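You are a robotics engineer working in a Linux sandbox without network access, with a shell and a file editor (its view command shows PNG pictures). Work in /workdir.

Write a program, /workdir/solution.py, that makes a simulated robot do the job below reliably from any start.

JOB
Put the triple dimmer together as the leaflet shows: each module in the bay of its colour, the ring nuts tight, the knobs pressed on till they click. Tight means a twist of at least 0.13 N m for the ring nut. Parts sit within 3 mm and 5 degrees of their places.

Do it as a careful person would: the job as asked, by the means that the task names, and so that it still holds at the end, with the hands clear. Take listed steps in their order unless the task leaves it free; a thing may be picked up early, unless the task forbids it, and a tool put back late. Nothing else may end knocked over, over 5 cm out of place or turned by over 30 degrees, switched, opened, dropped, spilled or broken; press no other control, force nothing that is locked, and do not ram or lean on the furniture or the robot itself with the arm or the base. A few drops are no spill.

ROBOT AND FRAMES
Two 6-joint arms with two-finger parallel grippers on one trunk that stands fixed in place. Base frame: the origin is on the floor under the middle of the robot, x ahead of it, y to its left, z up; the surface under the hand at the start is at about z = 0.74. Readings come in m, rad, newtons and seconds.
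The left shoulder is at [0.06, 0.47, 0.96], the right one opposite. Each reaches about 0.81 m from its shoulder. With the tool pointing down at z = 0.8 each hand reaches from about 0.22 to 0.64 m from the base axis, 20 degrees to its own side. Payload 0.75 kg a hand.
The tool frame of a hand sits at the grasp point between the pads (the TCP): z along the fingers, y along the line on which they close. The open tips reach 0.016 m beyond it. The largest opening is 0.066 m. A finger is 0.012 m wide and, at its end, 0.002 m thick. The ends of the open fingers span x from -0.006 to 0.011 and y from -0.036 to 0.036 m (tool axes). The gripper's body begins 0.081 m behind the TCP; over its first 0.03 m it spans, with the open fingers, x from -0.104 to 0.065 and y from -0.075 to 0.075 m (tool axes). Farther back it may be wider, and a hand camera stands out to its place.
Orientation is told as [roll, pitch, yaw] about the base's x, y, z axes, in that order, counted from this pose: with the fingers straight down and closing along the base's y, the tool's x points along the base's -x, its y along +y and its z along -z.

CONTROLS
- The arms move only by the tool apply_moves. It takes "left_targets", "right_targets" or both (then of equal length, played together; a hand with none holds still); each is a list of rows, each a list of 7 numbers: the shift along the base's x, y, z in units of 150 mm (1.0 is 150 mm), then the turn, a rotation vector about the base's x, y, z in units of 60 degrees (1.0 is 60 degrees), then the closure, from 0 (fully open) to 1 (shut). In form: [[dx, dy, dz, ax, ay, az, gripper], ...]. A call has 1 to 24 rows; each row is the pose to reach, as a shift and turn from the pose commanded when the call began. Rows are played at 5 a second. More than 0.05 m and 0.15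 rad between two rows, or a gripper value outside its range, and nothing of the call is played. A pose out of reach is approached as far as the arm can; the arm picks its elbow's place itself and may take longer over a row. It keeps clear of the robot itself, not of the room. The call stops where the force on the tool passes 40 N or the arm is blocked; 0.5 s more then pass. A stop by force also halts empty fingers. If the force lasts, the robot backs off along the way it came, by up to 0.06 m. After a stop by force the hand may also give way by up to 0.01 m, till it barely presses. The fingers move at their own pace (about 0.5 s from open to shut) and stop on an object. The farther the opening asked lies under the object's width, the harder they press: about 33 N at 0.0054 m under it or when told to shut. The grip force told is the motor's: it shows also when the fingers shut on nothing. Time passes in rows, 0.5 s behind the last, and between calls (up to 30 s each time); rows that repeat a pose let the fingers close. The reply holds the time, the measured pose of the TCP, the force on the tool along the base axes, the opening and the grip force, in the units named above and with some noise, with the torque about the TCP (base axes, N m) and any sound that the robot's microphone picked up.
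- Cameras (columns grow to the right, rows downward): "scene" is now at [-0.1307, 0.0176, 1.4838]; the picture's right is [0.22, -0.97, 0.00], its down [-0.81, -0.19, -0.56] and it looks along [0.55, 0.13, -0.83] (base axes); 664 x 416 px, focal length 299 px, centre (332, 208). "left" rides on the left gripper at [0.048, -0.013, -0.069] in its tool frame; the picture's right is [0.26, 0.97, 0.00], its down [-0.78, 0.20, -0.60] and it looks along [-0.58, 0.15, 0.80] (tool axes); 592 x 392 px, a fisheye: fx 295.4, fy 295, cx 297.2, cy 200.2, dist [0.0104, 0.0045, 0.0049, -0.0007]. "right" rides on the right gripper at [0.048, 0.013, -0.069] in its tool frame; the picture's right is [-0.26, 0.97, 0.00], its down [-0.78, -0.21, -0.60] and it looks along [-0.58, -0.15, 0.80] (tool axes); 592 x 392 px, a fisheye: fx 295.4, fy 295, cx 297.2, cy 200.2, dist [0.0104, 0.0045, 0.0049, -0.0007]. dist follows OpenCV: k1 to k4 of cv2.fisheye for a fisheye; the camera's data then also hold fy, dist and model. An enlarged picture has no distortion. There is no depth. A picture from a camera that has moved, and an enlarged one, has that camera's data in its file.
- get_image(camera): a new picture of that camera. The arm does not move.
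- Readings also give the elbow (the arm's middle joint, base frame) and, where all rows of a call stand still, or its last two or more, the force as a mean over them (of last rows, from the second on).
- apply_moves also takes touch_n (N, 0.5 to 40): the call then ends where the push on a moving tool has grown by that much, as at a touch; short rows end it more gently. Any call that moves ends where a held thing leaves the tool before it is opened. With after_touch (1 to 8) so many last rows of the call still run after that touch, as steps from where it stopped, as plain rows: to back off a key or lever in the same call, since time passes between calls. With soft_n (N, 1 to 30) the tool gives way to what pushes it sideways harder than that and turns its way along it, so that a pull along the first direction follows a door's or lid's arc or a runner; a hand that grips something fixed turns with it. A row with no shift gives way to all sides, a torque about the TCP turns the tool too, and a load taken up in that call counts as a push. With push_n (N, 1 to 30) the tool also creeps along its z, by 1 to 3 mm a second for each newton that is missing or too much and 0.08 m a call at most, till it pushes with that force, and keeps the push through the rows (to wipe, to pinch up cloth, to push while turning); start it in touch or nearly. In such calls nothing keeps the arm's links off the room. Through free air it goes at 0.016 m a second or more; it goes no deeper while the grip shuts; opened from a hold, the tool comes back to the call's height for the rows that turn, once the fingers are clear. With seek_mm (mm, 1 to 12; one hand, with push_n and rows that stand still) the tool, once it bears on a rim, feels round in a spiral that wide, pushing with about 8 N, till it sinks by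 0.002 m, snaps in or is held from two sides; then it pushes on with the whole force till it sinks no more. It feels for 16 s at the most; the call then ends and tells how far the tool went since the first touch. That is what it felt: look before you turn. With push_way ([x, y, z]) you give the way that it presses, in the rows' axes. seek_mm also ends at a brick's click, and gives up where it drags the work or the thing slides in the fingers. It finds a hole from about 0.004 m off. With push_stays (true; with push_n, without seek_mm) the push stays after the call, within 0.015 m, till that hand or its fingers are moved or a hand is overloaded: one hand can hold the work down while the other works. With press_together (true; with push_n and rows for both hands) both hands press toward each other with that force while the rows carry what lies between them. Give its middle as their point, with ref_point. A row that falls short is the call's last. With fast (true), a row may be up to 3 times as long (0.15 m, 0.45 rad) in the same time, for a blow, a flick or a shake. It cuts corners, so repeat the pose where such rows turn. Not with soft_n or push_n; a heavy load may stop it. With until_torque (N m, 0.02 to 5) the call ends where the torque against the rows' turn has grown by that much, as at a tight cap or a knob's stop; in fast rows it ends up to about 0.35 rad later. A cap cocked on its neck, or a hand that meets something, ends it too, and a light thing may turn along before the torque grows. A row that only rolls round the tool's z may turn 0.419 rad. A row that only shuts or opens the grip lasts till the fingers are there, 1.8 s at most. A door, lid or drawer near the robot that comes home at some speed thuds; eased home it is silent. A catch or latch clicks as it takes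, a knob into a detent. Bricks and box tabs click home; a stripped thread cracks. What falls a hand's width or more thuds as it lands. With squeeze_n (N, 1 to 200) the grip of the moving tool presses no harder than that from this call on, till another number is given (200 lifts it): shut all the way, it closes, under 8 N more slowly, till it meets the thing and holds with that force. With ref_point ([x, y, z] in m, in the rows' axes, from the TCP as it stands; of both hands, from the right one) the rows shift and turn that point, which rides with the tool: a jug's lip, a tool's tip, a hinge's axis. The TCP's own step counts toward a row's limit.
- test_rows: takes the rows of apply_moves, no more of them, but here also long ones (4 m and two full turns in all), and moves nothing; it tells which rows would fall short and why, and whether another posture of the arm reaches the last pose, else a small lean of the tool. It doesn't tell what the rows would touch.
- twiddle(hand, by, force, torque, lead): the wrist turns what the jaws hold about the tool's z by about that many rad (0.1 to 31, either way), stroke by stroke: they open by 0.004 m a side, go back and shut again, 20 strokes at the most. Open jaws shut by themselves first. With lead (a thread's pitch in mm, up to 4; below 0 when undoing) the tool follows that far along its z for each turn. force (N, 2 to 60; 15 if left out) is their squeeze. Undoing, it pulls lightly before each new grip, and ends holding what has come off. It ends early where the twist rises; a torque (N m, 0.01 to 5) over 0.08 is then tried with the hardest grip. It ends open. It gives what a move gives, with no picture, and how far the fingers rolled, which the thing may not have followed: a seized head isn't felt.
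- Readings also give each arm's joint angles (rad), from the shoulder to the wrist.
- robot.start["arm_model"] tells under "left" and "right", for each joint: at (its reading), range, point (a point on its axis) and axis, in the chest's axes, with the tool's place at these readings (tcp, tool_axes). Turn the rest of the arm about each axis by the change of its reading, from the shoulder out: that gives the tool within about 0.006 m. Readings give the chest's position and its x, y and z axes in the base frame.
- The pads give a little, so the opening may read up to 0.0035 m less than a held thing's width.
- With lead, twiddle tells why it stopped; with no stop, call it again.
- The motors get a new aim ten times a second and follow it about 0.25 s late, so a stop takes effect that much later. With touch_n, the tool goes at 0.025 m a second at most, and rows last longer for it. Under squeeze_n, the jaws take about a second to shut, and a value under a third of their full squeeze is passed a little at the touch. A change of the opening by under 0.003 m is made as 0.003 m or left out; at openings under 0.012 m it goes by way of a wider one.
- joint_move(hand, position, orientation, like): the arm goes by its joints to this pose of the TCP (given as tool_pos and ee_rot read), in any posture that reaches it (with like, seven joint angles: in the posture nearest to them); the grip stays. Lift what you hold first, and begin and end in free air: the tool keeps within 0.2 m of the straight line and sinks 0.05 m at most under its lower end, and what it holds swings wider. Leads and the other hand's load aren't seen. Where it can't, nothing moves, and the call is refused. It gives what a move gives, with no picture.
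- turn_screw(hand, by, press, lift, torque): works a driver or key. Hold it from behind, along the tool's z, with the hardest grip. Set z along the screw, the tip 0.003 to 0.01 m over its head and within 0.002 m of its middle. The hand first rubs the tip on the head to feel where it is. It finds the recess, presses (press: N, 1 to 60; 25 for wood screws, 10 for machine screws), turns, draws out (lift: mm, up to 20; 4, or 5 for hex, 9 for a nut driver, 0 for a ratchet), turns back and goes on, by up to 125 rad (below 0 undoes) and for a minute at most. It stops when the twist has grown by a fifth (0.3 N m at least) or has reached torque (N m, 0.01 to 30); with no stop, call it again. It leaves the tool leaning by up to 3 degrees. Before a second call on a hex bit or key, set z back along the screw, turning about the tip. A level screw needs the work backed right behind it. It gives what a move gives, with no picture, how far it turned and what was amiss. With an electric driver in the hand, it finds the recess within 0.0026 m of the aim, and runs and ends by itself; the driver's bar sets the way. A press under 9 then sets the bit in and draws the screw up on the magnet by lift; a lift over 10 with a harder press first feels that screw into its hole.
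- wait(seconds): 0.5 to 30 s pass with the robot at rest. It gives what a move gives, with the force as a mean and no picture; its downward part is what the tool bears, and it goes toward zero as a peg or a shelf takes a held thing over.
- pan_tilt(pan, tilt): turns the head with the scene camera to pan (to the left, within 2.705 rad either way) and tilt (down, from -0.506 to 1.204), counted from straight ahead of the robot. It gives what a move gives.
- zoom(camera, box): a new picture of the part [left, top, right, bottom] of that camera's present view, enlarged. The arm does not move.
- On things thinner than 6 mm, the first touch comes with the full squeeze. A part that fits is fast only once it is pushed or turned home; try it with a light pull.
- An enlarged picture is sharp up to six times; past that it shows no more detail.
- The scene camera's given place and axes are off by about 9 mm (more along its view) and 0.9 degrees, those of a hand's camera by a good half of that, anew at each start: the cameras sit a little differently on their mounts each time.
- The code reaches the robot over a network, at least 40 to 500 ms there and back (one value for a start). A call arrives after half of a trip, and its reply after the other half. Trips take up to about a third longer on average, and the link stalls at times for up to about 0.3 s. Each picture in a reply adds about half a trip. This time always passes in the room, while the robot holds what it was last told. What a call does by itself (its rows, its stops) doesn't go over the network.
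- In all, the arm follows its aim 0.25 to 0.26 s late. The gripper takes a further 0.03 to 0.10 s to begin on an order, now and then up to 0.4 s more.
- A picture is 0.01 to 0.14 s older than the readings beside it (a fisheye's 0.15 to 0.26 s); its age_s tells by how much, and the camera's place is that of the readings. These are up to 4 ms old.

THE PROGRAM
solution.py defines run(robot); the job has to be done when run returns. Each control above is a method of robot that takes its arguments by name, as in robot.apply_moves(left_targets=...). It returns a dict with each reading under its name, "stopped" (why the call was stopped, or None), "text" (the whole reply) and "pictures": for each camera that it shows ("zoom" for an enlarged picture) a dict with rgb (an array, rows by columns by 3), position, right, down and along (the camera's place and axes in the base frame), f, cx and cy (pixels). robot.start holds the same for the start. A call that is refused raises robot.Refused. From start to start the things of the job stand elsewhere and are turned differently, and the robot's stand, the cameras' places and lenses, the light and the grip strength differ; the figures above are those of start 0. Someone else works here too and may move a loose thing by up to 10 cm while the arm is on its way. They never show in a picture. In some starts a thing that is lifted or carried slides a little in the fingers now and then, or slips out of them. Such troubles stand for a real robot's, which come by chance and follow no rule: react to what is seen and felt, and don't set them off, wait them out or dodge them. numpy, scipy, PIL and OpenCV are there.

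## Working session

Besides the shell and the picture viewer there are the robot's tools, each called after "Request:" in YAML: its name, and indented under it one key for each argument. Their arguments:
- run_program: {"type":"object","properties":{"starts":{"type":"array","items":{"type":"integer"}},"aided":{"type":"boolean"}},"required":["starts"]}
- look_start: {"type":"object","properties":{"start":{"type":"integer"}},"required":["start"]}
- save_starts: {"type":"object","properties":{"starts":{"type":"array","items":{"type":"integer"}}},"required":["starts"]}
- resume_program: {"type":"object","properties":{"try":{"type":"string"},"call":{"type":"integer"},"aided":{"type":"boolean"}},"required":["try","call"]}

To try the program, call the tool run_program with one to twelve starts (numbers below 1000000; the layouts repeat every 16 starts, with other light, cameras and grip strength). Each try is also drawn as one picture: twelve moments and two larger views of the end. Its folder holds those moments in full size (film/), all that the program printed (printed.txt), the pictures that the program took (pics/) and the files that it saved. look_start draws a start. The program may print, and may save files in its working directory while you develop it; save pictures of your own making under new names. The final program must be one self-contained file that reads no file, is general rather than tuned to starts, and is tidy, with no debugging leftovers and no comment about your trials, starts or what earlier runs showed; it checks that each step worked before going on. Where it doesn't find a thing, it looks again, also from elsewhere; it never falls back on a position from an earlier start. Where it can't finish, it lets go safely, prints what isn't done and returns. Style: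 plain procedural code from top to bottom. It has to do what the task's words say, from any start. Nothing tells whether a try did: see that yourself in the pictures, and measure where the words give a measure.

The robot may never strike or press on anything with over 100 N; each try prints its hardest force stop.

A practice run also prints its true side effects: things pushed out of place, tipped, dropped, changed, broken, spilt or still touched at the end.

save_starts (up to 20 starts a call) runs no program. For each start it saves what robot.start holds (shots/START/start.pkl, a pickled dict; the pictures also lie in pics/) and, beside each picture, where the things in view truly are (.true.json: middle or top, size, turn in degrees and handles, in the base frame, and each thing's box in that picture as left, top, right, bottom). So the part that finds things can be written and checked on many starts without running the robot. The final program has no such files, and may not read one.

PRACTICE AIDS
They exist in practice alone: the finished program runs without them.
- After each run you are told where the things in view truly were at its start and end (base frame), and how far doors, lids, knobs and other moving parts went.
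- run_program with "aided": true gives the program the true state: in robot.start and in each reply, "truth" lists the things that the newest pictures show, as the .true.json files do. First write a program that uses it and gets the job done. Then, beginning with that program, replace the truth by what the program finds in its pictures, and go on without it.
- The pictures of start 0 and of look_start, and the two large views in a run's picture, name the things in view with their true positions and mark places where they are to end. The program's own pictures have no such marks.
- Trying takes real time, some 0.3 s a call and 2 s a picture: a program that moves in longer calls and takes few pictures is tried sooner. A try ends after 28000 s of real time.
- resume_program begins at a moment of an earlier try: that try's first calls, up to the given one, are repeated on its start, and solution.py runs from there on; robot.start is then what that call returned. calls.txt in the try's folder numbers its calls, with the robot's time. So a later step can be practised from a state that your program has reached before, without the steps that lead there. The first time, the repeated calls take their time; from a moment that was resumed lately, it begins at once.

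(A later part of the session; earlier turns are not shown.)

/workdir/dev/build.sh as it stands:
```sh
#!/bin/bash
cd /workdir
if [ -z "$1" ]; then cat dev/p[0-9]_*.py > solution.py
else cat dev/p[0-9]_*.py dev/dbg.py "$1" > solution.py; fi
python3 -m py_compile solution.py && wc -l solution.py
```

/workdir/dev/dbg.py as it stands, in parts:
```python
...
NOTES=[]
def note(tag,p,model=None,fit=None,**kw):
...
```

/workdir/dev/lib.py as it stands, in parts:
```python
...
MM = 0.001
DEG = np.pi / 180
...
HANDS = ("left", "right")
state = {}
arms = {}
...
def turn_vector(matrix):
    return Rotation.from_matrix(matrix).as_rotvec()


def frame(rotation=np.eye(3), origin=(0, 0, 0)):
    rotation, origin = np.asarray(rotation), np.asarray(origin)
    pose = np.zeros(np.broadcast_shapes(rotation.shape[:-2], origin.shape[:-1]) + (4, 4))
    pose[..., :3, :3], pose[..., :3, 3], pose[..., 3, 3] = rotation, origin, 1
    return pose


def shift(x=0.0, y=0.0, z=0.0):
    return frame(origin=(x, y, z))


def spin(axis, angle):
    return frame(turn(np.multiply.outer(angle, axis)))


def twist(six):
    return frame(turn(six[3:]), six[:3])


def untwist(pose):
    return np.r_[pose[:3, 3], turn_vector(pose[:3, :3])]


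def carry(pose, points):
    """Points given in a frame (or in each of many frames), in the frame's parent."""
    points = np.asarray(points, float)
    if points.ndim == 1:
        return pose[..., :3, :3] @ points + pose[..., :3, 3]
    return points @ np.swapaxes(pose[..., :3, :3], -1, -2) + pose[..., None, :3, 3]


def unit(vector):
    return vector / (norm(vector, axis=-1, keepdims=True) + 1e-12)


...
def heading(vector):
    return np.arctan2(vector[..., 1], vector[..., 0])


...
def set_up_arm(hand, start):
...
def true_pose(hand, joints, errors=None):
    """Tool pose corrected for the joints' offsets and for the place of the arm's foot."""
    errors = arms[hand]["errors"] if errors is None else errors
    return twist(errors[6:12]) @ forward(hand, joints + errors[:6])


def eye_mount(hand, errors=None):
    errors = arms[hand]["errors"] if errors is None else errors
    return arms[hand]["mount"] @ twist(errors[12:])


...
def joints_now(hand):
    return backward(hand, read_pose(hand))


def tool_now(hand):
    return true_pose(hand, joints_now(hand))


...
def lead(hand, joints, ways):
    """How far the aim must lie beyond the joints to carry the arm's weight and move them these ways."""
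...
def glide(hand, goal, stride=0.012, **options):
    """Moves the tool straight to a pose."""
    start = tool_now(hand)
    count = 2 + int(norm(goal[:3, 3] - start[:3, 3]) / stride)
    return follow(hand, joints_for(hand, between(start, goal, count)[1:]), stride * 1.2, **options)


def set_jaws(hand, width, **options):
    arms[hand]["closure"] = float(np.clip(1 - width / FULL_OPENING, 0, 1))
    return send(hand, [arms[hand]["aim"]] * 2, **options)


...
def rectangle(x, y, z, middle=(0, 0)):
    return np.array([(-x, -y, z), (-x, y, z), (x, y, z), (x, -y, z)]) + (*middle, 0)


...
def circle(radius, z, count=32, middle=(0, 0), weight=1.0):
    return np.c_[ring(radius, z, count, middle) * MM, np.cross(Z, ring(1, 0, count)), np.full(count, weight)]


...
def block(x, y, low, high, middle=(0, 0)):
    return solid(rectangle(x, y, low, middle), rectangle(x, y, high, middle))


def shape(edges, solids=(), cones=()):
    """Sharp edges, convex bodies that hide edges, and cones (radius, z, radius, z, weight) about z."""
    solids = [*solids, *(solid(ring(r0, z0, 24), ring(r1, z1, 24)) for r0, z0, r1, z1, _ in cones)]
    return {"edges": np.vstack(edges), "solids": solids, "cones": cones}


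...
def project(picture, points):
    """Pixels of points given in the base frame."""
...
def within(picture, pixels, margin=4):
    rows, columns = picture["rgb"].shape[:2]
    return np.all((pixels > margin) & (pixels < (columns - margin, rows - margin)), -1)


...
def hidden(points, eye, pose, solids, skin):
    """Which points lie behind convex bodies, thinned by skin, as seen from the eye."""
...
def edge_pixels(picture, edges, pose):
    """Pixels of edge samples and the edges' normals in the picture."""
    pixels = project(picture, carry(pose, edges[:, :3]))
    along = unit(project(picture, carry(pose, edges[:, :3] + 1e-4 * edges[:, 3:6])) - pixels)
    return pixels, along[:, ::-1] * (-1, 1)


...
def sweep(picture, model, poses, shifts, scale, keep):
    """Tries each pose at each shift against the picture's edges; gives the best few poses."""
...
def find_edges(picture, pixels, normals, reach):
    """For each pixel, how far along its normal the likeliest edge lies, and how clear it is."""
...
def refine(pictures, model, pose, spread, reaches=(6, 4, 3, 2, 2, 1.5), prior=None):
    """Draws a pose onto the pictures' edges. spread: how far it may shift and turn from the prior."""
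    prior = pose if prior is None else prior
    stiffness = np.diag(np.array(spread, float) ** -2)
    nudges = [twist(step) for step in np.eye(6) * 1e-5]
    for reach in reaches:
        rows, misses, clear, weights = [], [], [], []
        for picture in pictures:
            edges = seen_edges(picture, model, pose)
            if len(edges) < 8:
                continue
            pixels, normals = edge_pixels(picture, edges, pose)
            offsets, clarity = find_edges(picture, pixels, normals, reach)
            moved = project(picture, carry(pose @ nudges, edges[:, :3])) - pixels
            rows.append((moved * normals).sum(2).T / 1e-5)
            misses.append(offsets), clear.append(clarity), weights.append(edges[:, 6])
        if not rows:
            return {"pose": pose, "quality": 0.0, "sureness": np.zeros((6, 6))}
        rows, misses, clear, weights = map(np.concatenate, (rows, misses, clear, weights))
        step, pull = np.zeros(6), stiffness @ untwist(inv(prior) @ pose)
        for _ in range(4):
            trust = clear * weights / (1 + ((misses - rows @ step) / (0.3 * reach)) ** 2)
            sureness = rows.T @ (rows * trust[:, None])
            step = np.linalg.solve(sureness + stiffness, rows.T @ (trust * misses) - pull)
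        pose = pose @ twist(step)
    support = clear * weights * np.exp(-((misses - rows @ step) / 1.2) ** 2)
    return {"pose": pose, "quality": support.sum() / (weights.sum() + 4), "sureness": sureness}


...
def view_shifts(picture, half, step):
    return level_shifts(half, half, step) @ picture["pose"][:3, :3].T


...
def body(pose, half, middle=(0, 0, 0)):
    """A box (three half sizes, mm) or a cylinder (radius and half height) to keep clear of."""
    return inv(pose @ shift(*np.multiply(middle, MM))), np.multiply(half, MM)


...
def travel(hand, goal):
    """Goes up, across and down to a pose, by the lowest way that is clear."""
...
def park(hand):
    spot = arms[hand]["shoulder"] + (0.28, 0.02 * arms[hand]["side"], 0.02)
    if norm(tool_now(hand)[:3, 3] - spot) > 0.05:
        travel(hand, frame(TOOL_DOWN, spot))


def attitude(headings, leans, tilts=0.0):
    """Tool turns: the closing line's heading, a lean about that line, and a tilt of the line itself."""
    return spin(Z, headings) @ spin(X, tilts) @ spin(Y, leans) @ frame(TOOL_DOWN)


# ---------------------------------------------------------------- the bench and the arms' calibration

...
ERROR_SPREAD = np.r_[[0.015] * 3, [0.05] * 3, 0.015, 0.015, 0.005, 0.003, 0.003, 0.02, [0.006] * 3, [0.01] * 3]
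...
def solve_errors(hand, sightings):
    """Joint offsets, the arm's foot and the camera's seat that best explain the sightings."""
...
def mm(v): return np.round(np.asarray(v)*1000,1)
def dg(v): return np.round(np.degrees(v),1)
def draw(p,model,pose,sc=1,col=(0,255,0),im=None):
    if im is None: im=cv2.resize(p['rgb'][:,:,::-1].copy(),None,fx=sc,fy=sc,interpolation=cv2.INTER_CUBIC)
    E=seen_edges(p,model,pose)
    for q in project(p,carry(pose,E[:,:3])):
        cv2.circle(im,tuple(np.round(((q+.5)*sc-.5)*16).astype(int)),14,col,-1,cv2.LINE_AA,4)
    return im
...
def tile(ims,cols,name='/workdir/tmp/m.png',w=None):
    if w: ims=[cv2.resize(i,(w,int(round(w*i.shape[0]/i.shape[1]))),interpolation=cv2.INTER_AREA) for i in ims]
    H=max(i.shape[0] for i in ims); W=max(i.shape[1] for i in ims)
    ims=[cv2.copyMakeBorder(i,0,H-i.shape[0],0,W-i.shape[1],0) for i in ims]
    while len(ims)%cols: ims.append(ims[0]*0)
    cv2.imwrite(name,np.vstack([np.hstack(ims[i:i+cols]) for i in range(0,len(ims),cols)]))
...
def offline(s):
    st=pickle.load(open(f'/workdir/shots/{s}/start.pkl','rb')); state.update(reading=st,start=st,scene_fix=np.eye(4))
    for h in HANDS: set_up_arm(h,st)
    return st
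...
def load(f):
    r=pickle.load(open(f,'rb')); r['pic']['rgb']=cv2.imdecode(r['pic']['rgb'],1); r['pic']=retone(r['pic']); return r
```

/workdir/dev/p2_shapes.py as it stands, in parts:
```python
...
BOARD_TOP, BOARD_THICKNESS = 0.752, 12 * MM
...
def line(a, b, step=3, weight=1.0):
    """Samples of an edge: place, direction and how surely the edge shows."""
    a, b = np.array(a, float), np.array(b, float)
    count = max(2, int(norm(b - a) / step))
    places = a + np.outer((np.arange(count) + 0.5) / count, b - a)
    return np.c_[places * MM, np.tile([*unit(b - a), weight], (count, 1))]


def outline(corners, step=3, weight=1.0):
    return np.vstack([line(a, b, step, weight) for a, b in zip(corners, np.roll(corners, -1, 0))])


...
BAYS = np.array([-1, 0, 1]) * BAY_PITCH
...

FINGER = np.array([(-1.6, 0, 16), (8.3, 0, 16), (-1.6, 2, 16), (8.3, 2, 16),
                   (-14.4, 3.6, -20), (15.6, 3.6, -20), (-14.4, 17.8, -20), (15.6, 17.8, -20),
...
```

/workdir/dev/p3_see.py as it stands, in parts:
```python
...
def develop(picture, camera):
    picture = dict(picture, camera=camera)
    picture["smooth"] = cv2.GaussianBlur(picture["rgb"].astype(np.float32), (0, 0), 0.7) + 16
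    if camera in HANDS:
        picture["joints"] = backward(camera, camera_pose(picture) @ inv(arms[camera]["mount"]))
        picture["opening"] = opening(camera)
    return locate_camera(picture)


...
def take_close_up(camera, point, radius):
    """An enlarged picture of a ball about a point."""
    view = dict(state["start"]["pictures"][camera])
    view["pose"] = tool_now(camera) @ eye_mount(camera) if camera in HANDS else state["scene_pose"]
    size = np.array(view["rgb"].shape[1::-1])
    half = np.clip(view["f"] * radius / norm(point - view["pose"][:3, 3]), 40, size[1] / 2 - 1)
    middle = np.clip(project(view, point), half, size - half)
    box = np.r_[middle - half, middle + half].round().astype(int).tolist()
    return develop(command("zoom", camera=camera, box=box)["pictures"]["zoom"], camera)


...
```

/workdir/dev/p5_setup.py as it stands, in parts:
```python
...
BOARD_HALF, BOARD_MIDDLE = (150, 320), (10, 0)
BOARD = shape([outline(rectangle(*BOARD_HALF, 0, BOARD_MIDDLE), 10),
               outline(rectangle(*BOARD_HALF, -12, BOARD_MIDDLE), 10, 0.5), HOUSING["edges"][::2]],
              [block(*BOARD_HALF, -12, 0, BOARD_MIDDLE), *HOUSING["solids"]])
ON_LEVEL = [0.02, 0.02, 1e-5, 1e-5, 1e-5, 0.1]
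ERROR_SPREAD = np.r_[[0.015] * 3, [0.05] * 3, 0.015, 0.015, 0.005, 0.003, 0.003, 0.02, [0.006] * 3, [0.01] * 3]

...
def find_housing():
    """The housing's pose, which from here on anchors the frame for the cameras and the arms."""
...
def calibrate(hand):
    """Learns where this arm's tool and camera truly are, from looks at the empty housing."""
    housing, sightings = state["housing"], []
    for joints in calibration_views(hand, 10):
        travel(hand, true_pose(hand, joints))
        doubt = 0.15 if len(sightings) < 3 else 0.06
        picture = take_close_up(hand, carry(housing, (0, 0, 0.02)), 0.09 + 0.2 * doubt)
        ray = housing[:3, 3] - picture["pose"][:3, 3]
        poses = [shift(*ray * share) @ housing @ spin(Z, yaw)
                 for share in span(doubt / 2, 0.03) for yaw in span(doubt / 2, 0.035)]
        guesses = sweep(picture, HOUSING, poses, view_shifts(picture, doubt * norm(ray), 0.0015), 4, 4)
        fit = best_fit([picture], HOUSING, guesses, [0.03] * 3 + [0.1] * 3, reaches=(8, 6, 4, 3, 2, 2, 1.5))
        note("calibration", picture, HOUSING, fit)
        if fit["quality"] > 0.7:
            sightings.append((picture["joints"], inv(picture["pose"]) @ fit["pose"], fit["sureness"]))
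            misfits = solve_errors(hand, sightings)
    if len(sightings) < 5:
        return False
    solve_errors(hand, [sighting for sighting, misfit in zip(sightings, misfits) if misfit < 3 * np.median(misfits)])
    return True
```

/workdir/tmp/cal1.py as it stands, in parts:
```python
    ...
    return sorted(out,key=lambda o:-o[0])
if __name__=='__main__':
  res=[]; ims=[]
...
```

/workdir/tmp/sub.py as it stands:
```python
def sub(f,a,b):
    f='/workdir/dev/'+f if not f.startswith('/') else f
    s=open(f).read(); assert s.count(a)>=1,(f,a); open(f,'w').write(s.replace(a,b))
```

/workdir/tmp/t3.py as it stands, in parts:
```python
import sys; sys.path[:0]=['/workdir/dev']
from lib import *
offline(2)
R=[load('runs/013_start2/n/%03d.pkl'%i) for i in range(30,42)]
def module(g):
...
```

View /workdir/tmp/m.png

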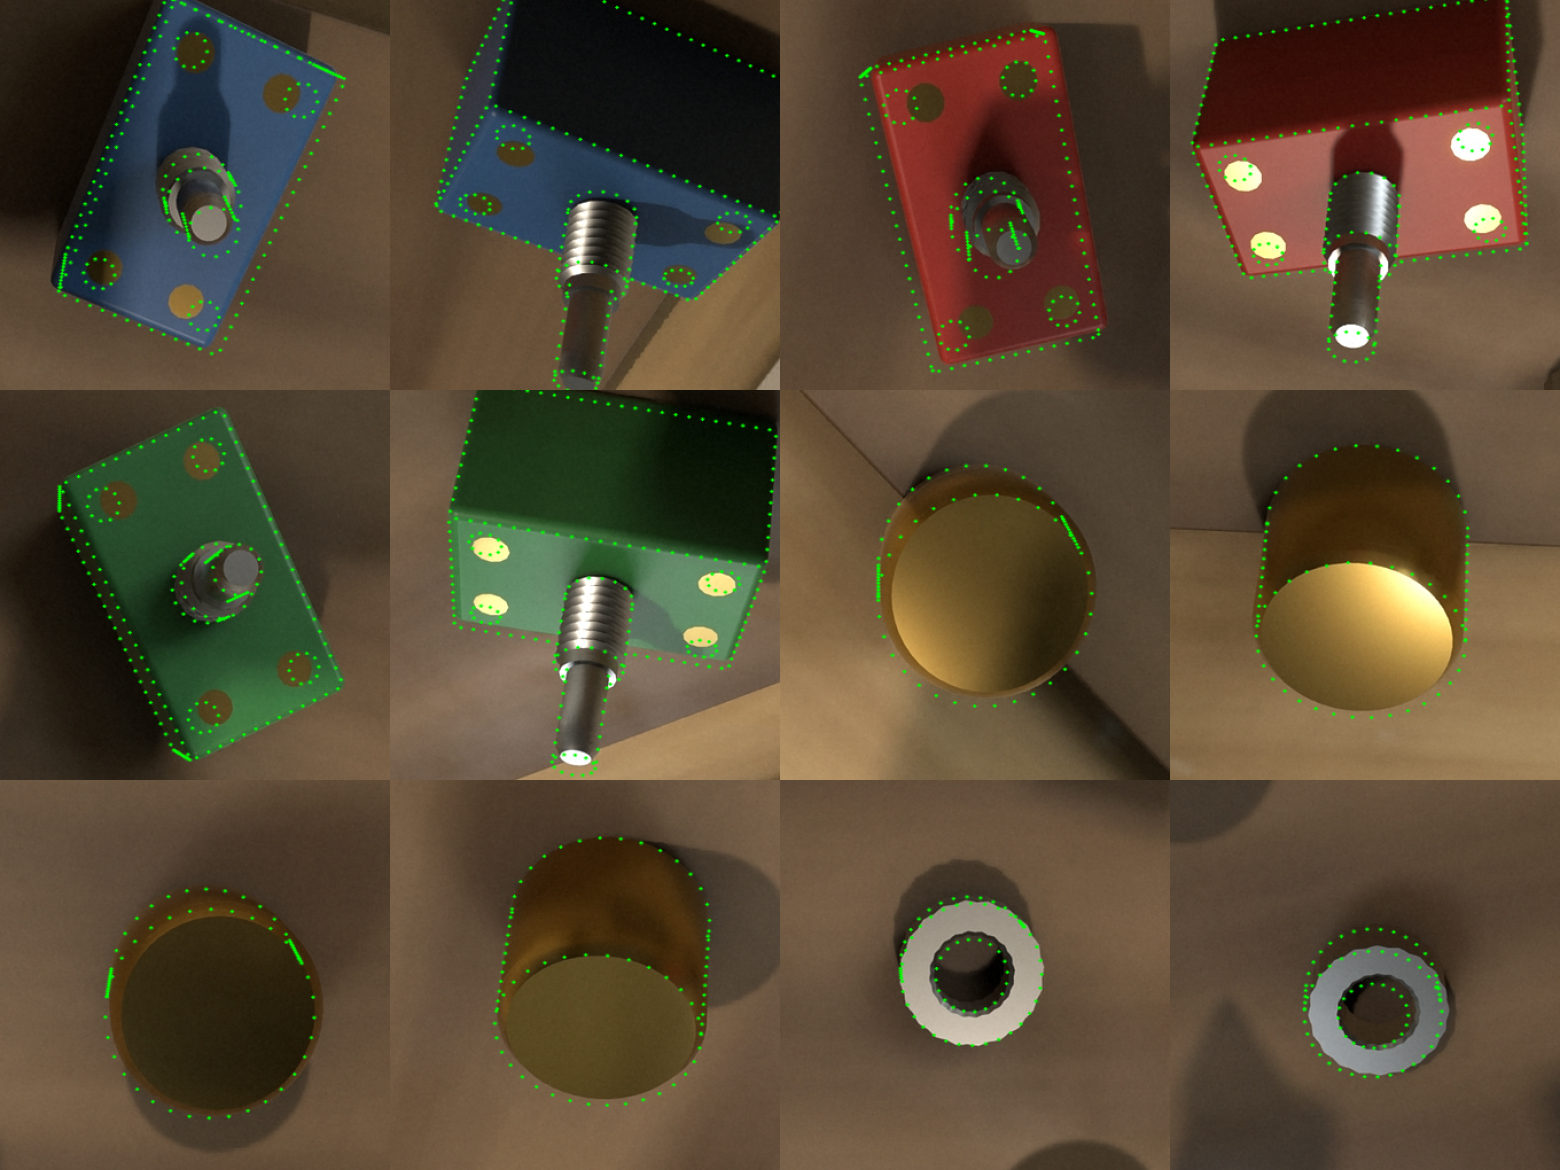

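```bash
cd /workdir; cat > tmp/shapefit.py <<'EOF'
import sys; sys.path[:0]=['/workdir/dev']
from lib import *
import lib
def fixline(a,b,n=8,weight=1.):
    a,b=np.array(a,float),np.array(b,float); return np.c_[(a+np.outer((np.arange(n)+.5)/n,b-a))*MM,np.tile([*unit(b-a),weight],(n,1))]
def all_edges(p,m,pose):
    eye=p['pose'][:3,3]; local=carry(inv(pose),eye)/MM; E=[m['edges']]
    for r0,z0,r1,z1,w in m['cones']:
        c=(r0+(r1-r0)*(local[2]-z0)/(z1-z0))/(norm(local[:2])+1e-9)
        for a in heading(local)+np.array([-1,1])*np.arccos(np.clip(c,-1,1)):
            o=np.array([np.cos(a),np.sin(a),0]); E.append(fixline(r0*o+z0*Z,r1*o+z1*Z,8,w*(abs(c)<1)))
    return np.vstack(E)
def shapefit(f,g,sg,items,spread,reaches=(8,6,4,3,3,2,2)):
    g=np.array(g,float); g0=g.copy(); poses=[x[1] for x in items]; P=[x[0] for x in items]; pri=list(poses)
    for reach in reaches:
        m=f(g); obs=[]
        for p,T in zip(P,poses):
            E=all_edges(p,m,T); pts=carry(T,E[:,:3]); ok=within(p,project(p,pts))&(E[:,6]>0)
            for s in[(T,m['solids'],.1*MM),*p['screens']]: ok&=~hidden(pts,p['pose'][:3,3],*s)
            u,n=edge_pixels(p,E[ok],T); d,c=find_edges(p,u,n,reach); obs.append((ok,u+d[:,None]*n,n,np.sqrt(c*E[ok,6])))
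        def res(x):
            m=f(x[:len(g)],False); o=[(x[:len(g)]-g0)/sg]
            for i,(p,T,(ok,goal,n,w)) in enumerate(zip(P,poses,obs)):
                T=T@twist(x[len(g)+6*i:][:6]); o+=[((project(p,carry(T,all_edges(p,m,T)[ok,:3]))-goal)*n).sum(1)*w/(.25*reach),untwist(inv(pri[i])@T)/spread]
            return np.concatenate(o)
        r=least_squares(res,np.r_[g,np.zeros(6*len(P))],loss='cauchy',x_scale=np.r_[np.ones(len(g)),np.tile([1e-3]*3+[.02]*3,len(P))],max_nfev=8)
        g=r.x[:len(g)]; poses=[T@twist(r.x[len(g)+6*i:][:6]) for i,T in enumerate(poses)]
    return g,poses
def loop8(V,w=1.): return np.vstack([fixline(a+(b-a)*.06,b-(b-a)*.06,10,w) for a,b in zip(V,np.roll(V,-1,0))])
def module(g,sol=True):
    a,b,h,rb,hb,rs,hs,dx,dy,dr,rt=g
    E=[loop8(rectangle(a,b,h-.3)),loop8(rectangle(a,b,.3)),*(fixline((x,y,1),(x,y,h-1)) for x,y,_ in rectangle(a,b,0)),
        circle(rt,hs,12),circle(rb,hb,16),circle(rb,h,16),*(circle(dr,h,10,(x,y)) for x,y,_ in rectangle(dx,dy,0))]
    C=[(rb,h,rb,hb,1),(rs,hb,rs,hs-2,1)]
    return shape(E,[block(a,b,0,h-.3)],C) if sol else dict(edges=np.vstack(E),cones=C)
def knob(g,sol=True):
    r0,r1,h,rt,ht=g; E=[circle(r0,0),circle(rt,ht),circle(r1,h,weight=.3)]; C=[(r0,0,r1,h,1),(r1,h,rt,ht,.5)]
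    return shape(E,[],C) if sol else dict(edges=np.vstack(E),cones=C)
def nut(g,sol=True):
    r,ri,h=g; E=[circle(r,h),circle(ri,h,20),circle(r,0,weight=.3)]; C=[(r,0,r,h,.3)]
    return shape(E,[],C) if sol else dict(edges=np.vstack(E),cones=C)
if __name__=='__main__':
    offline(2)
    R=[load('runs/013_start2/n/%03d.pkl'%i) for i in range(30,42)]; ims=[]
    for name,f,g,sg in(('module',module,[21.7,12.7,25,4.8,37,3,52.5,16,7.5,2.4,2.3],[.05,.5,2,1,2,1,2,2,2,1,1]),('knob',knob,[15,14.8,20,13.4,24],[.05,1,2,1,.5]),('nut',nut,[9.7,5.4,8],[.05,1,.3])):
        items=[];T0=[]
        for r in R:
            t=r['thing']; c=carry(r['W'],t['centre']); p=r['pic']
            if name not in t['name']: continue
            pose=shift(c[0],c[1],.752)@spin(Z,(t['yaw']+90)*DEG+heading(r['W'][:3,0])); T0.append(pose)
            items.append((p,sweep(p,f(g),[pose],view_shifts(p,.005,.0003),2,1)[0]))
        g,poses=shapefit(f,g,np.array(sg),items,np.array([.004]*3+[.01,.01,.05])); print(name,g.round(2))
        for (p,_),T,t0 in zip(items,poses,T0):
            print('   ',mm(T[:3,3]-t0[:3,3]),dg(turn_vector(T[:3,:3]@t0[:3,:3].T)),'q %.2f'%refine([p],f(g),T,[.001]*3+[.01]*3,(2,2))['quality']); ims.append(draw(p,f(g),T)[110:490,110:490])
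    tile([ims[i] for i in(0,1,3,5,6,7,9,10)],4,w=390)
EOF
time python3 tmp/shapefit.py
```

```text
module [21.71 12.76 25.62  4.97 36.86  3.   52.64 15.99  6.48  2.57  2.1 ]
    [3.3 2.6 2.8] [ 0.6 -0.5 -0.6] q 0.78
    [1.8 2.4 1.1] [ 0.8  0.1 -0.9] q 0.65
    [1.5 3.  3.5] [ 0.8 -0.4  0.1] q 0.76
    [2.7 1.3 2.2] [ 0.  -0.2  0.1] q 0.72
    [1.9 0.1 2.4] [ 0.5 -0.6 -0.3] q 0.78
    [ 0.4  1.6 -2. ] [ 0.  -0.3 -0.1] q 0.78
knob [14.99 14.72 21.41 13.14 24.16]
    [ 2.  1. -1.] [-0.2 -0.1 -0.7] q 0.81
    [ 1.   1.6 -1.5] [ 0.3 -0.3  0. ] q 0.83
    [ 0.9  2.1 -1.2] [ 0.2 -0.1  0. ] q 0.87
    [ 1.6  1.6 -3. ] [ 0.2 -0.1  0. ] q 0.82
nut [9.71 5.81 8.02]
    [1.6 0.9 2.8] [-1.1  2.5 -0. ] q 0.80
    [-0.1  2.1  2.4] [ 0.1 -0.4  0. ] q 0.83
real	0m21.005s
user	0m27.148s
sys	0m0.299s
```

View /workdir/tmp/m.png

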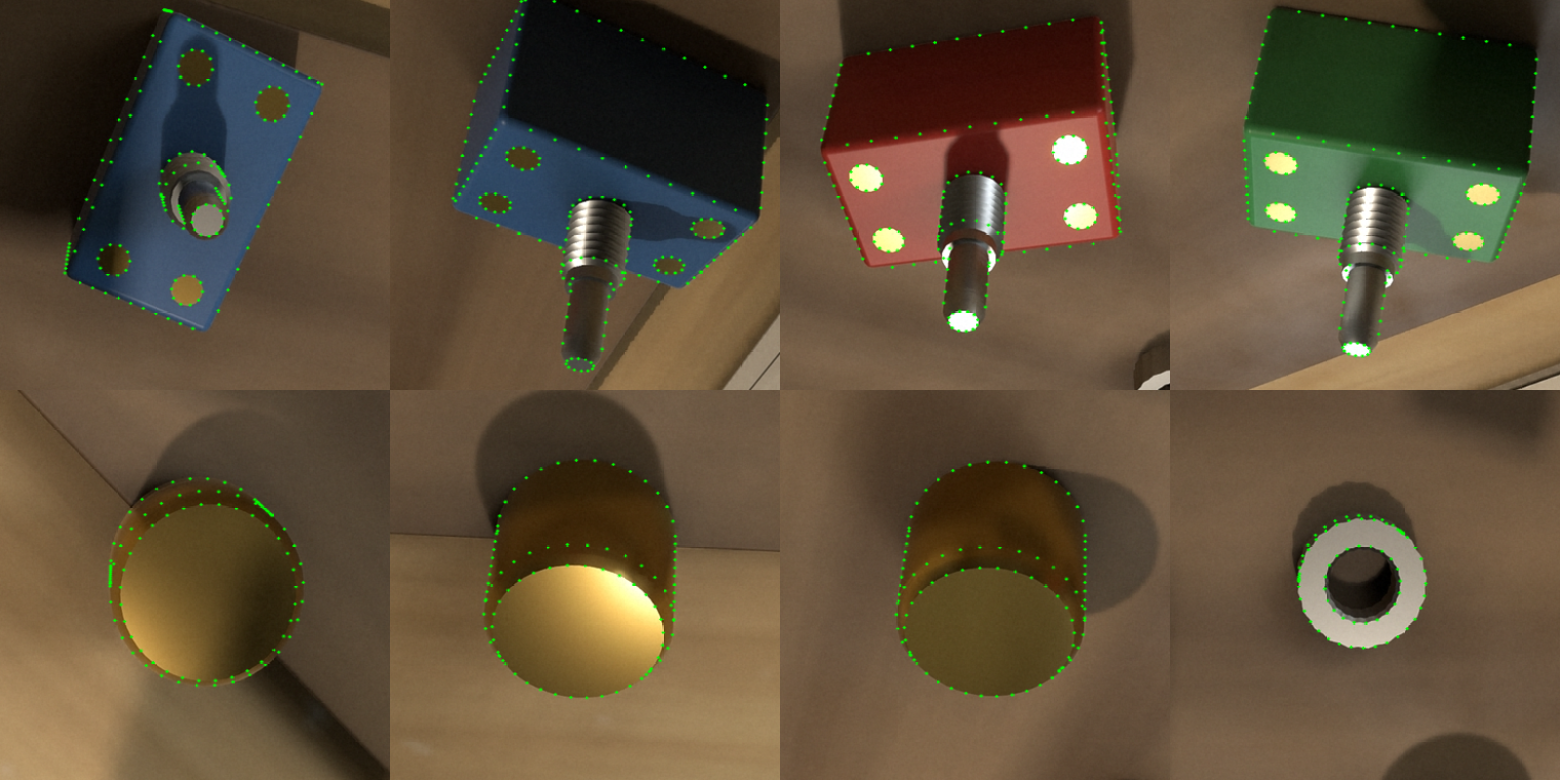

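```bash
cd /workdir; cat > tmp/t4.py <<'EOF'
import sys; sys.path[:0]=['/workdir/dev']
from lib import *
run=sys.argv[1]; offline(int(run.split('start')[1])%16)
import glob
R=[load(f) for f in sorted(glob.glob(f'runs/{run}/n/*.pkl'))]
H0=R[0]['housing']
for h in HANDS:
    S=[(r['pic']['joints'],inv(r['pic']['pose'])@r['fit']['pose'],r['fit']['sureness']) for r in R if r['tag']=='calibration' and r['pic']['camera']==h]
    q,T,H=map(np.array,zip(*S))
    sag=(lead(h,q,0))
    for mode in('','wide','wideg','widegs','widef'):
        SP=np.r_[ERROR_SPREAD,[1e-9]*12,1e-9]
        if 'wide' in mode: SP[6:12]=[.05,.05,.02,.01,.01,.05]
        if 'g' in mode: SP[18:24]=1
        if 's' in mode: SP[24:30]=.02
        if 'f' in mode: SP[30]=.02
        def gaps(e):
            T2=T.copy(); T2[:,2,3]*=1+e[30]
            G=inv(true_pose(h,q+sag*e[18:24]+(q-q.mean(0))*e[24:30],e[:18])@eye_mount(h,e[:18])@T2)@H0
            return np.c_[G[:,:3,3],turn_vector(G[:,:3,:3])]
        W=np.swapaxes(np.linalg.cholesky(inv(inv(H+np.eye(6))+np.diag([2e-4]*3+[1e-3]*3)**2)),1,2)
        r=least_squares(lambda e:np.r_[e/SP,(W@gaps(e)[...,None]).ravel()],np.zeros(31),x_scale=SP); e=r.x; D=gaps(e)
        print(h,'%-6s'%mode,'chi %.2f'%r.fun[31:].std(),mm(D.std(0)),'off',dg(e[:6]),'base',mm(e[6:9]),dg(e[9:12]),'cam',mm(e[12:15]),*([e[18:24].round(1)] if 'g' in mode else []),*([e[24:30].round(3)] if 's' in mode else []),*([e[30].round(4)] if 'f' in mode else []))
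EOF
python3 tmp/t4.py 013_start2
```

```text
left        chi 2.51 [0.4 0.9 0.5 7.  4.9 5.9] off [ 0.5 -0.6 -0.  -0.8  1.8 -0.1] base [10.1  1.5 -4.4] [ 0.6  0.2 -1.3] cam [ 3.  -1.3 -2.6]
left wide   chi 2.49 [0.4 0.9 0.5 6.7 4.6 5.9] off [ 0.1 -1.   0.1 -0.8  1.8 -0.1] base [ 4.4  5.8 -5.9] [ 0.8  0.4 -1.7] cam [ 3.  -1.6 -2.3]
left wideg  chi 2.42 [0.4 0.8 0.5 6.7 4.7 5.8] off [ 0.1 -0.6  0.9 -0.8  1.7 -0.1] base [ 9.2 -0.3 -2.7] [ 0.4  0.1 -1.7] cam [ 3.  -1.8 -1.9] [ 0.  -0.1  1.7 -0.5 -0.3  0. ]
left widegs chi 2.30 [0.4 0.8 0.5 6.1 4.9 5.8] off [ 0.1 -0.6 -0.5 -0.7  1.7 -0.1] base [ 3.5  8.1 -1.4] [ 0.8  0.3 -1.7] cam [ 3.1 -2.  -1.9] [ 0.  -0.4  0.3 -0.6  1.  -0. ] [-0.004 -0.003  0.004  0.004 -0.003 -0.001]
left widef  chi 2.47 [0.4 0.8 0.5 6.7 4.6 5.8] off [ 0.1 -1.1  0.1 -0.8  1.8 -0.1] base [ 3.8  6.6 -6.2] [ 0.8  0.4 -1.7] cam [ 3.  -1.6 -1. ] -0.0049
right        chi 1.72 [0.6 0.3 0.6 5.8 3.5 2.7] off [-0.8 -0.9  0.1  3.6  0.4 -2.3] base [  3.6 -16.6  -3.7] [-0.2  0.3 -1.4] cam [-5.2  3.7 -4.7]
right wide   chi 1.70 [0.6 0.3 0.6 5.5 3.1 2.7] off [-0.2 -1.2  0.2  3.6  0.4 -2.4] base [  6.1 -18.3  -4.6] [-0.4  0.4 -2. ] cam [-5.2  3.6 -4.4]
right wideg  chi 1.52 [0.5 0.4 0.6 5.3 3.5 2.5] off [-0.2 -0.7  0.1  3.6  0.3 -2.4] base [13.9 -8.8  1. ] [ 0.2 -0.  -2. ] cam [-5.1  2.8 -3.4] [-0.  -0.1 -0.4 -0.9 -1.6  0. ]
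right widegs chi 1.41 [0.4 0.3 0.5 4.6 3.6 2.5] off [-0.2 -1.1 -0.8  3.6  0.2 -2.4] base [ 12.4 -10.7   4.7] [ 0.2 -0.  -2. ] cam [-5.   1.9 -1.9] [ 0.  -1.  -1.3 -1.2 -1.5 -0. ] [ 0.    -0.005  0.007  0.002  0.001 -0.   ]
right widef  chi 1.64 [0.5 0.3 0.6 5.4 3.  2.7] off [-0.2 -1.3  0.2  3.6  0.4 -2.4] base [  4.7 -19.1  -4.9] [-0.4  0.5 -2.1] cam [-5.2  3.5 -1.8] -0.0093
```

```bash
cd /workdir; cat > tmp/t5.py <<'EOF'
import sys; sys.path[:0]=['/workdir/dev']
from lib import *
run=sys.argv[1]; offline(int(run.split('start')[1])%16)
import glob
R=[load(f) for f in sorted(glob.glob(f'runs/{run}/n/*.pkl'))]
H0=state['housing']=R[0]['housing']
for h in HANDS:
    C=[r for r in R if r['tag']=='calibration' and r['pic']['camera']==h]
    S=[(r['pic']['joints'],inv(r['pic']['pose'])@r['fit']['pose'],r['fit']['sureness']) for r in C]
    mis=solve_errors(h,S); qp=None
    for r,(q,T,H),m in zip(C,S,mis):
        tool=H0@inv(T)@inv(eye_mount(h)); d=untwist(inv(true_pose(h,q))@tool)
        print(h,'%.1f'%m,'q',q.round(2),'dq',(q-qp).round(1) if qp is not None else '','rot',mm(d[3:]),'pos',mm(d[:3]),r['pic'].get('age_s')); qp=q
EOF
python3 tmp/t5.py 013_start2; python3 -c "
import json;print(json.load(open('/workdir/runs/013_start2/pics/'+sorted(__import__('os').listdir('/workdir/runs/013_start2/pics'))[-2])))"
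```

```text
left 10.4 q [ 0.6   0.47  1.5   0.57  0.92 -0.31] dq  rot [ -6.2   4.3 -12.2] pos [-0.8 -0.5 -1.8] 0.259
left 9.6 q [0.65 0.93 0.76 0.43 1.33 0.22] dq [ 0.1  0.5 -0.7 -0.1  0.4  0.5] rot [ 1.3  1.6 -4.4] pos [-0.8 -1.7 -0.1] 0.253
left 6.4 q [ 1.1   0.46  1.56 -0.58  0.85  0.3 ] dq [ 0.4 -0.5  0.8 -1.  -0.5  0.1] rot [-5.6 18.2 -5. ] pos [-2.6 -1.5 -0.8] 0.233
left 6.0 q [0.84 0.57 1.47 0.05 0.55 2.13] dq [-0.3  0.1 -0.1  0.6 -0.3  1.8] rot [ 2.5 -7.   5.8] pos [0.1 0.6 0.1] 0.256
left 8.0 q [ 1.06  0.77  0.86 -0.35  1.25  2.52] dq [ 0.2  0.2 -0.6 -0.4  0.7  0.4] rot [-3.6 10.  -2. ] pos [-1.1 -1.9 -0.2] 0.249
left 5.5 q [0.42 0.95 0.75 0.81 1.39 2.2 ] dq [-0.6  0.2 -0.1  1.2  0.1 -0.3] rot [  3.2 -10.2   2.4] pos [1.5 0.3 0.6] 0.256
left 2.0 q [0.56 0.39 1.78 1.04 0.5  2.35] dq [ 0.1 -0.6  1.   0.2 -0.9  0.2] rot [ 0.3 -1.2  1.2] pos [ 0.3  0.4 -0.1] 0.229
left 4.4 q [ 1.23  0.77  1.05 -0.84  1.24 -2.16] dq [ 0.7  0.4 -0.7 -1.9  0.7 -4.5] rot [-9.4 -1.2 -4.4] pos [ 0.2 -2.6 -0.6] 0.227
left 3.3 q [ 0.88  0.34  1.73 -0.3   0.41 -2.73] dq [-0.4 -0.4  0.7  0.5 -0.8 -0.6] rot [ 3.4 -3.7 -0.4] pos [ 1.   1.  -0.3] 0.23
left 3.6 q [ 0.56  0.99  0.72  0.56  1.33 -2.41] dq [-0.3  0.7 -1.   0.9  0.9  0.3] rot [5.6 4.3 6.3] pos [-0.3  0.9 -0.2] 0.233
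right 5.4 q [ 0.6   0.48  1.49  0.57  0.92 -0.31] dq  rot [1.7 5.1 5.7] pos [ 0.1  0.8 -1.1] 0.185
right 2.0 q [0.65 0.91 0.8  0.42 1.32 0.21] dq [ 0.1  0.4 -0.7 -0.1  0.4  0.5] rot [0.1 0.9 2.2] pos [ 0.   0.3 -0.2] 0.175
right 5.3 q [ 1.09  0.45  1.57 -0.58  0.84  0.29] dq [ 0.4 -0.5  0.8 -1.  -0.5  0.1] rot [-1.   7.4  2.8] pos [-1.5 -0.2 -2.1] 0.206
right 4.4 q [0.84 0.59 1.45 0.05 0.55 2.12] dq [-0.3  0.1 -0.1  0.6 -0.3  1.8] rot [ 1.8 -5.1 -2.9] pos [ 0.8 -0.4  0.1] 0.183
right 4.2 q [ 1.06  0.77  0.85 -0.36  1.25  2.52] dq [ 0.2  0.2 -0.6 -0.4  0.7  0.4] rot [-0.5 11.5  0.4] pos [-2.1 -0.1  0.2] 0.179
right 3.1 q [0.42 0.96 0.71 0.81 1.41 2.22] dq [-0.6  0.2 -0.1  1.2  0.2 -0.3] rot [-3.3 -4.  -1.5] pos [ 0.8 -0.4 -0.3] 0.196
right 3.7 q [0.57 0.39 1.77 1.02 0.49 2.37] dq [ 0.2 -0.6  1.1  0.2 -0.9  0.2] rot [-1.4  3.3 -2.9] pos [ 0.  -0.7 -0.7] 0.196
right 4.6 q [ 1.23  0.78  1.02 -0.83  1.25 -2.18] dq [ 0.7  0.4 -0.7 -1.8  0.8 -4.6] rot [9.2 3.2 2.5] pos [-1.2  1.9  0.8] 0.207
right 5.1 q [ 0.88  0.34  1.71 -0.3   0.42 -2.74] dq [-0.3 -0.4  0.7  0.5 -0.8 -0.6] rot [-2.6 -4.6 -2.8] pos [ 0.4 -0.8 -0.9] 0.187
right 3.5 q [ 0.58  0.79  0.87  0.38  1.26 -2.64] dq [-0.3  0.4 -0.8  0.7  0.8  0.1] rot [-2.3  2.4 -2.7] pos [-0.  -0.9 -1.1] 0.19
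{'position': [0.4876, 0.1659, 0.8702], 'right': [0.6933, 0.7084, -0.1328], 'down': [0.3609, -0.1817, 0.9147], 'along': [0.6238, -0.6821, -0.3816], 'f': 937.8, 'cx': 298.5, 'cy': 514.5, 'age_s': 0.247}
```

```bash
cd /workdir
python3 - <<'EOF'
import sys; sys.path[:0]=['tmp']
from sub import sub
sub('p3_see.py','''    view = dict(state["start"]["pictures"][camera])
''','''    if camera in HANDS:
        command("wait", seconds=0.5)
    view = dict(state["start"]["pictures"][camera])
''')
sub('p5_setup.py','[0.05] * 3, 0.015, 0.015, 0.005, 0.003, 0.003, 0.02,','[0.05] * 3, 0.025, 0.025, 0.005, 0.003, 0.003, 0.03,')
sub('p5_setup.py','doubt = 0.15 if len(sightings) < 3 else 0.06','doubt = (0.2, 0.14, 0.1, 0.06)[min(len(sightings), 3)]')
sub('p2_shapes.py','''FINGER = np.array''','''MODULE = shape(
    [outline(rectangle(21.9, 12.9, 25.7), 2), outline(rectangle(21.8, 12.8, 0.3), 2, 0.7),
     *(line((x, y, 1), (x, y, 25), 2, 0.7) for x, y, _ in rectangle(21.8, 12.8, 0)),
     *(circle(2.6, 26, 12, (x, y)) for x, y, _ in rectangle(16.15, 6.55, 0)),
     circle(5, 26, 16, weight=0.7), circle(2.1, 53.2, 12, weight=0.7)],
    [block(21.8, 12.8, 0.3, 25.7)], [(5, 26, 5, 36.8, 1), (3, 38, 3, 51, 1)])
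KNOB = shape([circle(14.9, 0, 40), circle(11.3, 0, 32), circle(13.05, 24, 40)],
             cones=[(14.9, 0, 14.65, 21.3, 1), (14.65, 21.3, 13.05, 24, 0.3)])
NUT = shape([circle(radius, z, count) for radius, count in ((9.85, 32), (5.9, 20)) for z in (0, 8)],
            cones=[(9.85, 0, 9.85, 8, 0.5)])
PLATE = shape([outline(rectangle(29, 84, 3)), outline(rectangle(29, 84, 0), 6, 0.3),
               *(circle(5.8, 3, 20, (0, y)) for y in BAYS)], [block(29, 84, 0, 3)])

FINGER = np.array''')
EOF
cat >> dev/dbg.py <<'EOF'
_command=command; CALLS=[0]
def command(name,**a):
    r=_command(name,**a); CALLS[0]+=1; return r
def checkpoint(name):
    import os; os.makedirs('ck',exist_ok=True)
    pickle.dump((dict((k,v) for k,v in state.items() if k not in('robot','reading')),arms,CALLS[0],len(NOTES)),open(f'ck/{name}.pkl','wb')); print('CK',name,'calls',CALLS[0],'t',state['reading']['time_s'])
def restore(robot,f):
    s,a,c,n=pickle.load(open('/workdir/runs/'+f,'rb')); state.update(s); arms.update(a); state.update(robot=robot,reading=robot.start); CALLS[0]=c
def to_world(t):
    c=carry(state['W'],t['centre']); return c
def true_of(name,near=None,cam='scene'):
    T=[t for t in command('get_image',camera=cam)['truth'] if name in t['name']]
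    if near is not None: T.sort(key=lambda t:norm(to_world(t)-near))
    return T[0] if T else None
def show(t):
    return None if t is None else (t['name'],'rel',mm(carry(inv(state['housing']),to_world(t))).tolist(),t['yaw'],t['tilt'],{k:v for k,v in t.items() if k not in('name','centre','yaw','tilt','size','box','foot_top_z')})
def said(r): return [l for l in r['text'].split('\n') if not l.startswith(('left','right','time_s','chest','head'))]
def basic_setup(robot):
    state.update(robot=robot, reading=robot.start, start=robot.start, scene_fix=np.eye(4), fixtures=[], parts=[])
    for h in HANDS: set_up_arm(h, robot.start)
    for h in HANDS: park(h)
    housing,ov,close=find_housing(); state['housing']=housing
    note('overview',ov,BOARD,dict(pose=housing,quality=0),housing=housing)
    truth=list(robot.start['truth'])
    truth+=[t for t in command('get_image',camera='scene')['truth'] if min(norm(np.subtract(t['centre'],u['centre'])) for u in truth)>.005]
    TH=[t for t in truth if t['name']=='insulating shield'][0]['centre']+np.array([.035,.225,0]); state['W']=W=housing@inv(shift(TH[0],TH[1],.752)); state['truth']=truth
    state['fixtures']=[body(housing,(*BOARD_HALF,6),(*BOARD_MIDDLE,-6)),body(housing@shift(.178,0,-.012)@spin(Y,25*DEG),(100,400,160),(100,0,160)),body(housing,(250,150,60),(0,600,48))]
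EOF
cat > dev/e5.py <<'EOF'
def tool_for(rot,point,pinch=(3.3,0,11)):
    T=rot.copy(); T[:3,3]=point-T[:3,:3]@(np.array(pinch)*MM); return T
def lower(hand,goal,heights,**o):
    for hgt in heights:
        g=shift(z=hgt*MM)@goal; r=glide(hand,g,stride=.006,**o); T=tool_now(hand)
        print('   at',hgt,'err',mm(T[:3,3]-g[:3,3]),mm(turn_vector(T[:3,:3]@g[:3,:3].T)),'F',r[hand+'_contact_force'],r['stopped'] or '',said(r) or '')
def run(robot):
    basic_setup(robot)
    for h in HANDS[::-1]:
        ok=calibrate(h); e=arms[h]['errors']; print(h,ok,dg(e[:6]),mm(e[6:9]),dg(e[9:12]),mm(e[12:15]),dg(e[15:]))
        park(h)
    checkpoint('cal')
    h='left'; H=state['housing']; spot=carry(H,(-.09,.03,0)); az=heading(spot-arms[h]['shoulder'])
    set_jaws(h,.02)
    for lean,turned in((0,0),(-35,0),(35,np.pi*.85)):
        g=tool_for(attitude(az+turned,lean*DEG),spot); g[2,3]-=(carry(g,FINGER[:4]*MM)[:,2].min()-BOARD_TOP)
        travel(h,shift(z=.03)@g); print('lean',lean,joints_now(h)); lower(h,g,(15,8,4)); lower(h,g,(2,0,-2,-4,-8,-16,-30) if lean==0 else (2,0,-2,-4,-8),free=False); lower(h,g,(20,))
EOF
dev/build.sh dev/e5.py
```

```text
807 solution.py
```

Request:
run_program:
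  starts: [23]
  aided: true

```text
start 23: the program ran to its end; ended at 261 s after 108 calls; force stops 0; side effects: none; picture: runs/014_start23/film.png
truly, at the start (base frame, m): blue dimmer module middle [0.505, 0.029, 0.778], turned 65.0 degrees; red dimmer module middle [0.421, 0.091, 0.778], turned -102.0 degrees; green dimmer module middle [0.313, 0.129, 0.778], turned 48.0 degrees; insulating shield middle [0.395, -0.255, 0.762], turned -90.0 degrees; brass face plate middle [0.495, -0.255, 0.762], turned -90.0 degrees; ring nut middle [0.367, 0.253, 0.756], turned -164.0 degrees; ring nut middle [0.327, 0.216, 0.756], turned 160.0 degrees; ring nut middle [0.487, 0.075, 0.756], turned 109.0 degrees; brass knob middle [0.508, 0.196, 0.764], turned 75.0 degrees; brass knob middle [0.517, -0.05, 0.764], turned -58.0 degrees; brass knob middle [0.56, 0.09, 0.764], turned -82.0 degrees; dimmer housing middle [0.43, -0.03, 0.767], turned -90.0 degrees; dimmer board middle [0.44, -0.03, 0.75], turned -90.0 degrees; grey t-shirt middle [0.402, 0.498, 0.781], its own corners (two of the hem, then the upper outer ends) [[0.534, 0.497, 0.743], [0.387, 0.474, 0.742], [0.499, 0.603, 0.741], [0.487, 0.432, 0.741]], the middle of its top edge [0.273, 0.523, 0.747], 13% lying open; leaflet middle [0.743, 0.073, 0.873], turned -79.0 degrees
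truly, at the end (base frame, m): blue dimmer module middle [0.505, 0.029, 0.778], turned 65.0 degrees; red dimmer module middle [0.421, 0.091, 0.778], turned -102.0 degrees; green dimmer module middle [0.313, 0.129, 0.778], turned 48.0 degrees; insulating shield middle [0.395, -0.255, 0.762], turned -90.0 degrees; brass face plate middle [0.495, -0.255, 0.762], turned -90.0 degrees; ring nut middle [0.367, 0.253, 0.756], turned -164.0 degrees; ring nut middle [0.327, 0.216, 0.756], turned 160.0 degrees; ring nut middle [0.487, 0.075, 0.756], turned 109.0 degrees; brass knob middle [0.508, 0.196, 0.764], turned 75.0 degrees; brass knob middle [0.517, -0.05, 0.764], turned -58.0 degrees; brass knob middle [0.56, 0.09, 0.764], turned -82.0 degrees; dimmer housing middle [0.43, -0.03, 0.767], turned -90.0 degrees; dimmer board middle [0.44, -0.03, 0.75], turned -90.0 degrees; leaflet middle [0.743, 0.073, 0.873], turned -79.0 degrees
right True [ 0.2 -0.1  0.  -2.6 -0.9  1. ] [-2.  -7.1 -1.4] [-0.2 -0.   0.7] [ 1.7 -4.4 -4.1] [0.5 0.2 0.1]
left True [-0.2 -0.1 -0.3  2.2 -1.1  2.2] [ 6.2 -1.3 -0.7] [ 0.1 -0.1  0.5] [ 1.1  2.5 -8.8] [ 0.1 -0.  -0.1]
CK cal calls 73 t 198.3
lean 0 [ 1.0394  0.894   1.0369 -0.0382  1.2333 -0.0339]
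   at 15 err [-0.6 -0.6 -0.1] [-0.3 -0.4 -4.8] F [-3.6, 7.1, 1.5]  
   at 8 err [-0.   1.3 -1.4] [5.  4.6 0.6] F [-0.4, 3.6, 0.6]  
   at 4 err [ 0.9 -0.6  0. ] [-1.7 -3.6  3. ] F [1.7, -0.9, 0.9]  
   at 2 err [ 0.1 -0.5  0.3] [-0.9 -3.4 -3.8] F [-0.5, 1.1, 1.9]  
   at 0 err [-0.8 -0.9  1.1] [-1.5  2.2  3.2] F [-1.2, 4.1, 4.8]  
   at -2 err [-0.6 -1.   3.1] [-2.4  1.6  1.2] F [0.1, -1.4, 8.5]  
   at -4 err [-0.4 -1.1  5.1] [-2.9  2.4 -0.8] F [-1.1, -0.1, 10.3]  
   at -8 err [ 0.6 -2.2  9. ] [-9.6 -5.7  5.6] F [-0.7, 0.2, 15.3]  
   at -16 err [ 2.6 -5.9 17.3] [-25.8 -15.9   2.1] F [-5.8, 9.2, 21.6]  
   at -30 err [  5.7 -10.5  31.6] [-48.1 -29.3   3. ] F [-8.6, 13.8, 28.8]  
   at 20 err [ 0.6 -0.2  1.4] [-3.7  1.3 -5.1] F [1.7, -3.4, -4.5]  
lean -35 [ 1.0404  0.6024  1.7588 -0.0311  0.1903 -0.0414]
   at 15 err [-1.4 -0.5 -0.4] [1.3 4.  1.6] F [-2.6, 4.4, 2.1]  
   at 8 err [-0.4  0.1  0.1] [ 1.2  3.8 -1.2] F [-3.5, 2.7, 2.3]  
   at 4 err [ 0.8 -1.3  2.2] [-5.7 -6.4  2. ] F [0.3, 0.0, 2.5]  
   at 2 err [-0.8  0.1 -0.4] [ 5.4 -0.  -6.7] F [-2.5, 3.0, 4.8]  
   at 0 err [-0.7  0.   1.6] [ 3.8  1.  -4.7] F [-1.4, 3.3, 6.3]  
   at -2 err [ 0.4 -1.3  3.5] [-4.2 -5.5 -8.1] F [-3.7, 5.1, 7.8]  
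   at -4 err [ 1.6 -3.1  5.8] [-12.   -7.5  -4.1] F [-1.3, 2.7, 7.6]  
   at -8 err [ 1.6 -3.9  9.6] [-15.8 -13.5  -9.5] F [-2.0, 3.2, 12.7]  
   at 20 err [-1.1  1.3 -2.2] [ 6.1  5.  -4.8] F [1.6, -3.8, -4.0]  
lean 35 [0.913  0.6349 1.6974 0.8415 0.4549 1.7654]
   at 15 err [ 1.2 -1.6  1. ] [ 0.1 -2.4  3. ] F [-1.6, 2.1, 2.3]  
   at 8 err [-0.8  0.2  0.7] [-2.6  1.9 -1.6] F [0.0, -1.6, 2.0]  
   at 4 err [ 0.2 -0.4 -0.5] [4.1 6.1 0.5] F [-3.6, 4.9, 2.5]  
   at 2 err [-0.2 -0.3 -0.2] [-2.7 -4.3 -3.2] F [1.8, -1.9, 3.5]  
   at 0 err [-0.1 -0.4  1.8] [-2.7 -2.6 -0.4] F [-3.1, 5.1, 5.7]  
   at -2 err [ 1.2 -1.8  4.1] [-3.  -2.4 -0.5] F [-4.7, 4.7, 7.1]  
   at -4 err [ 1.8 -2.4  5.9] [-8.6 -5.1 -0.6] F [-0.8, 0.9, 7.5]  
   at -8 err [ 2.4 -3.4  9.5] [-16.1  -3.5   5.4] F [-1.4, 4.9, 15.8]  
   at 20 err [-1.5  0.6 -1. ] [-1.8  0.6 -7.2] F [4.0, -5.0, -4.5]
```

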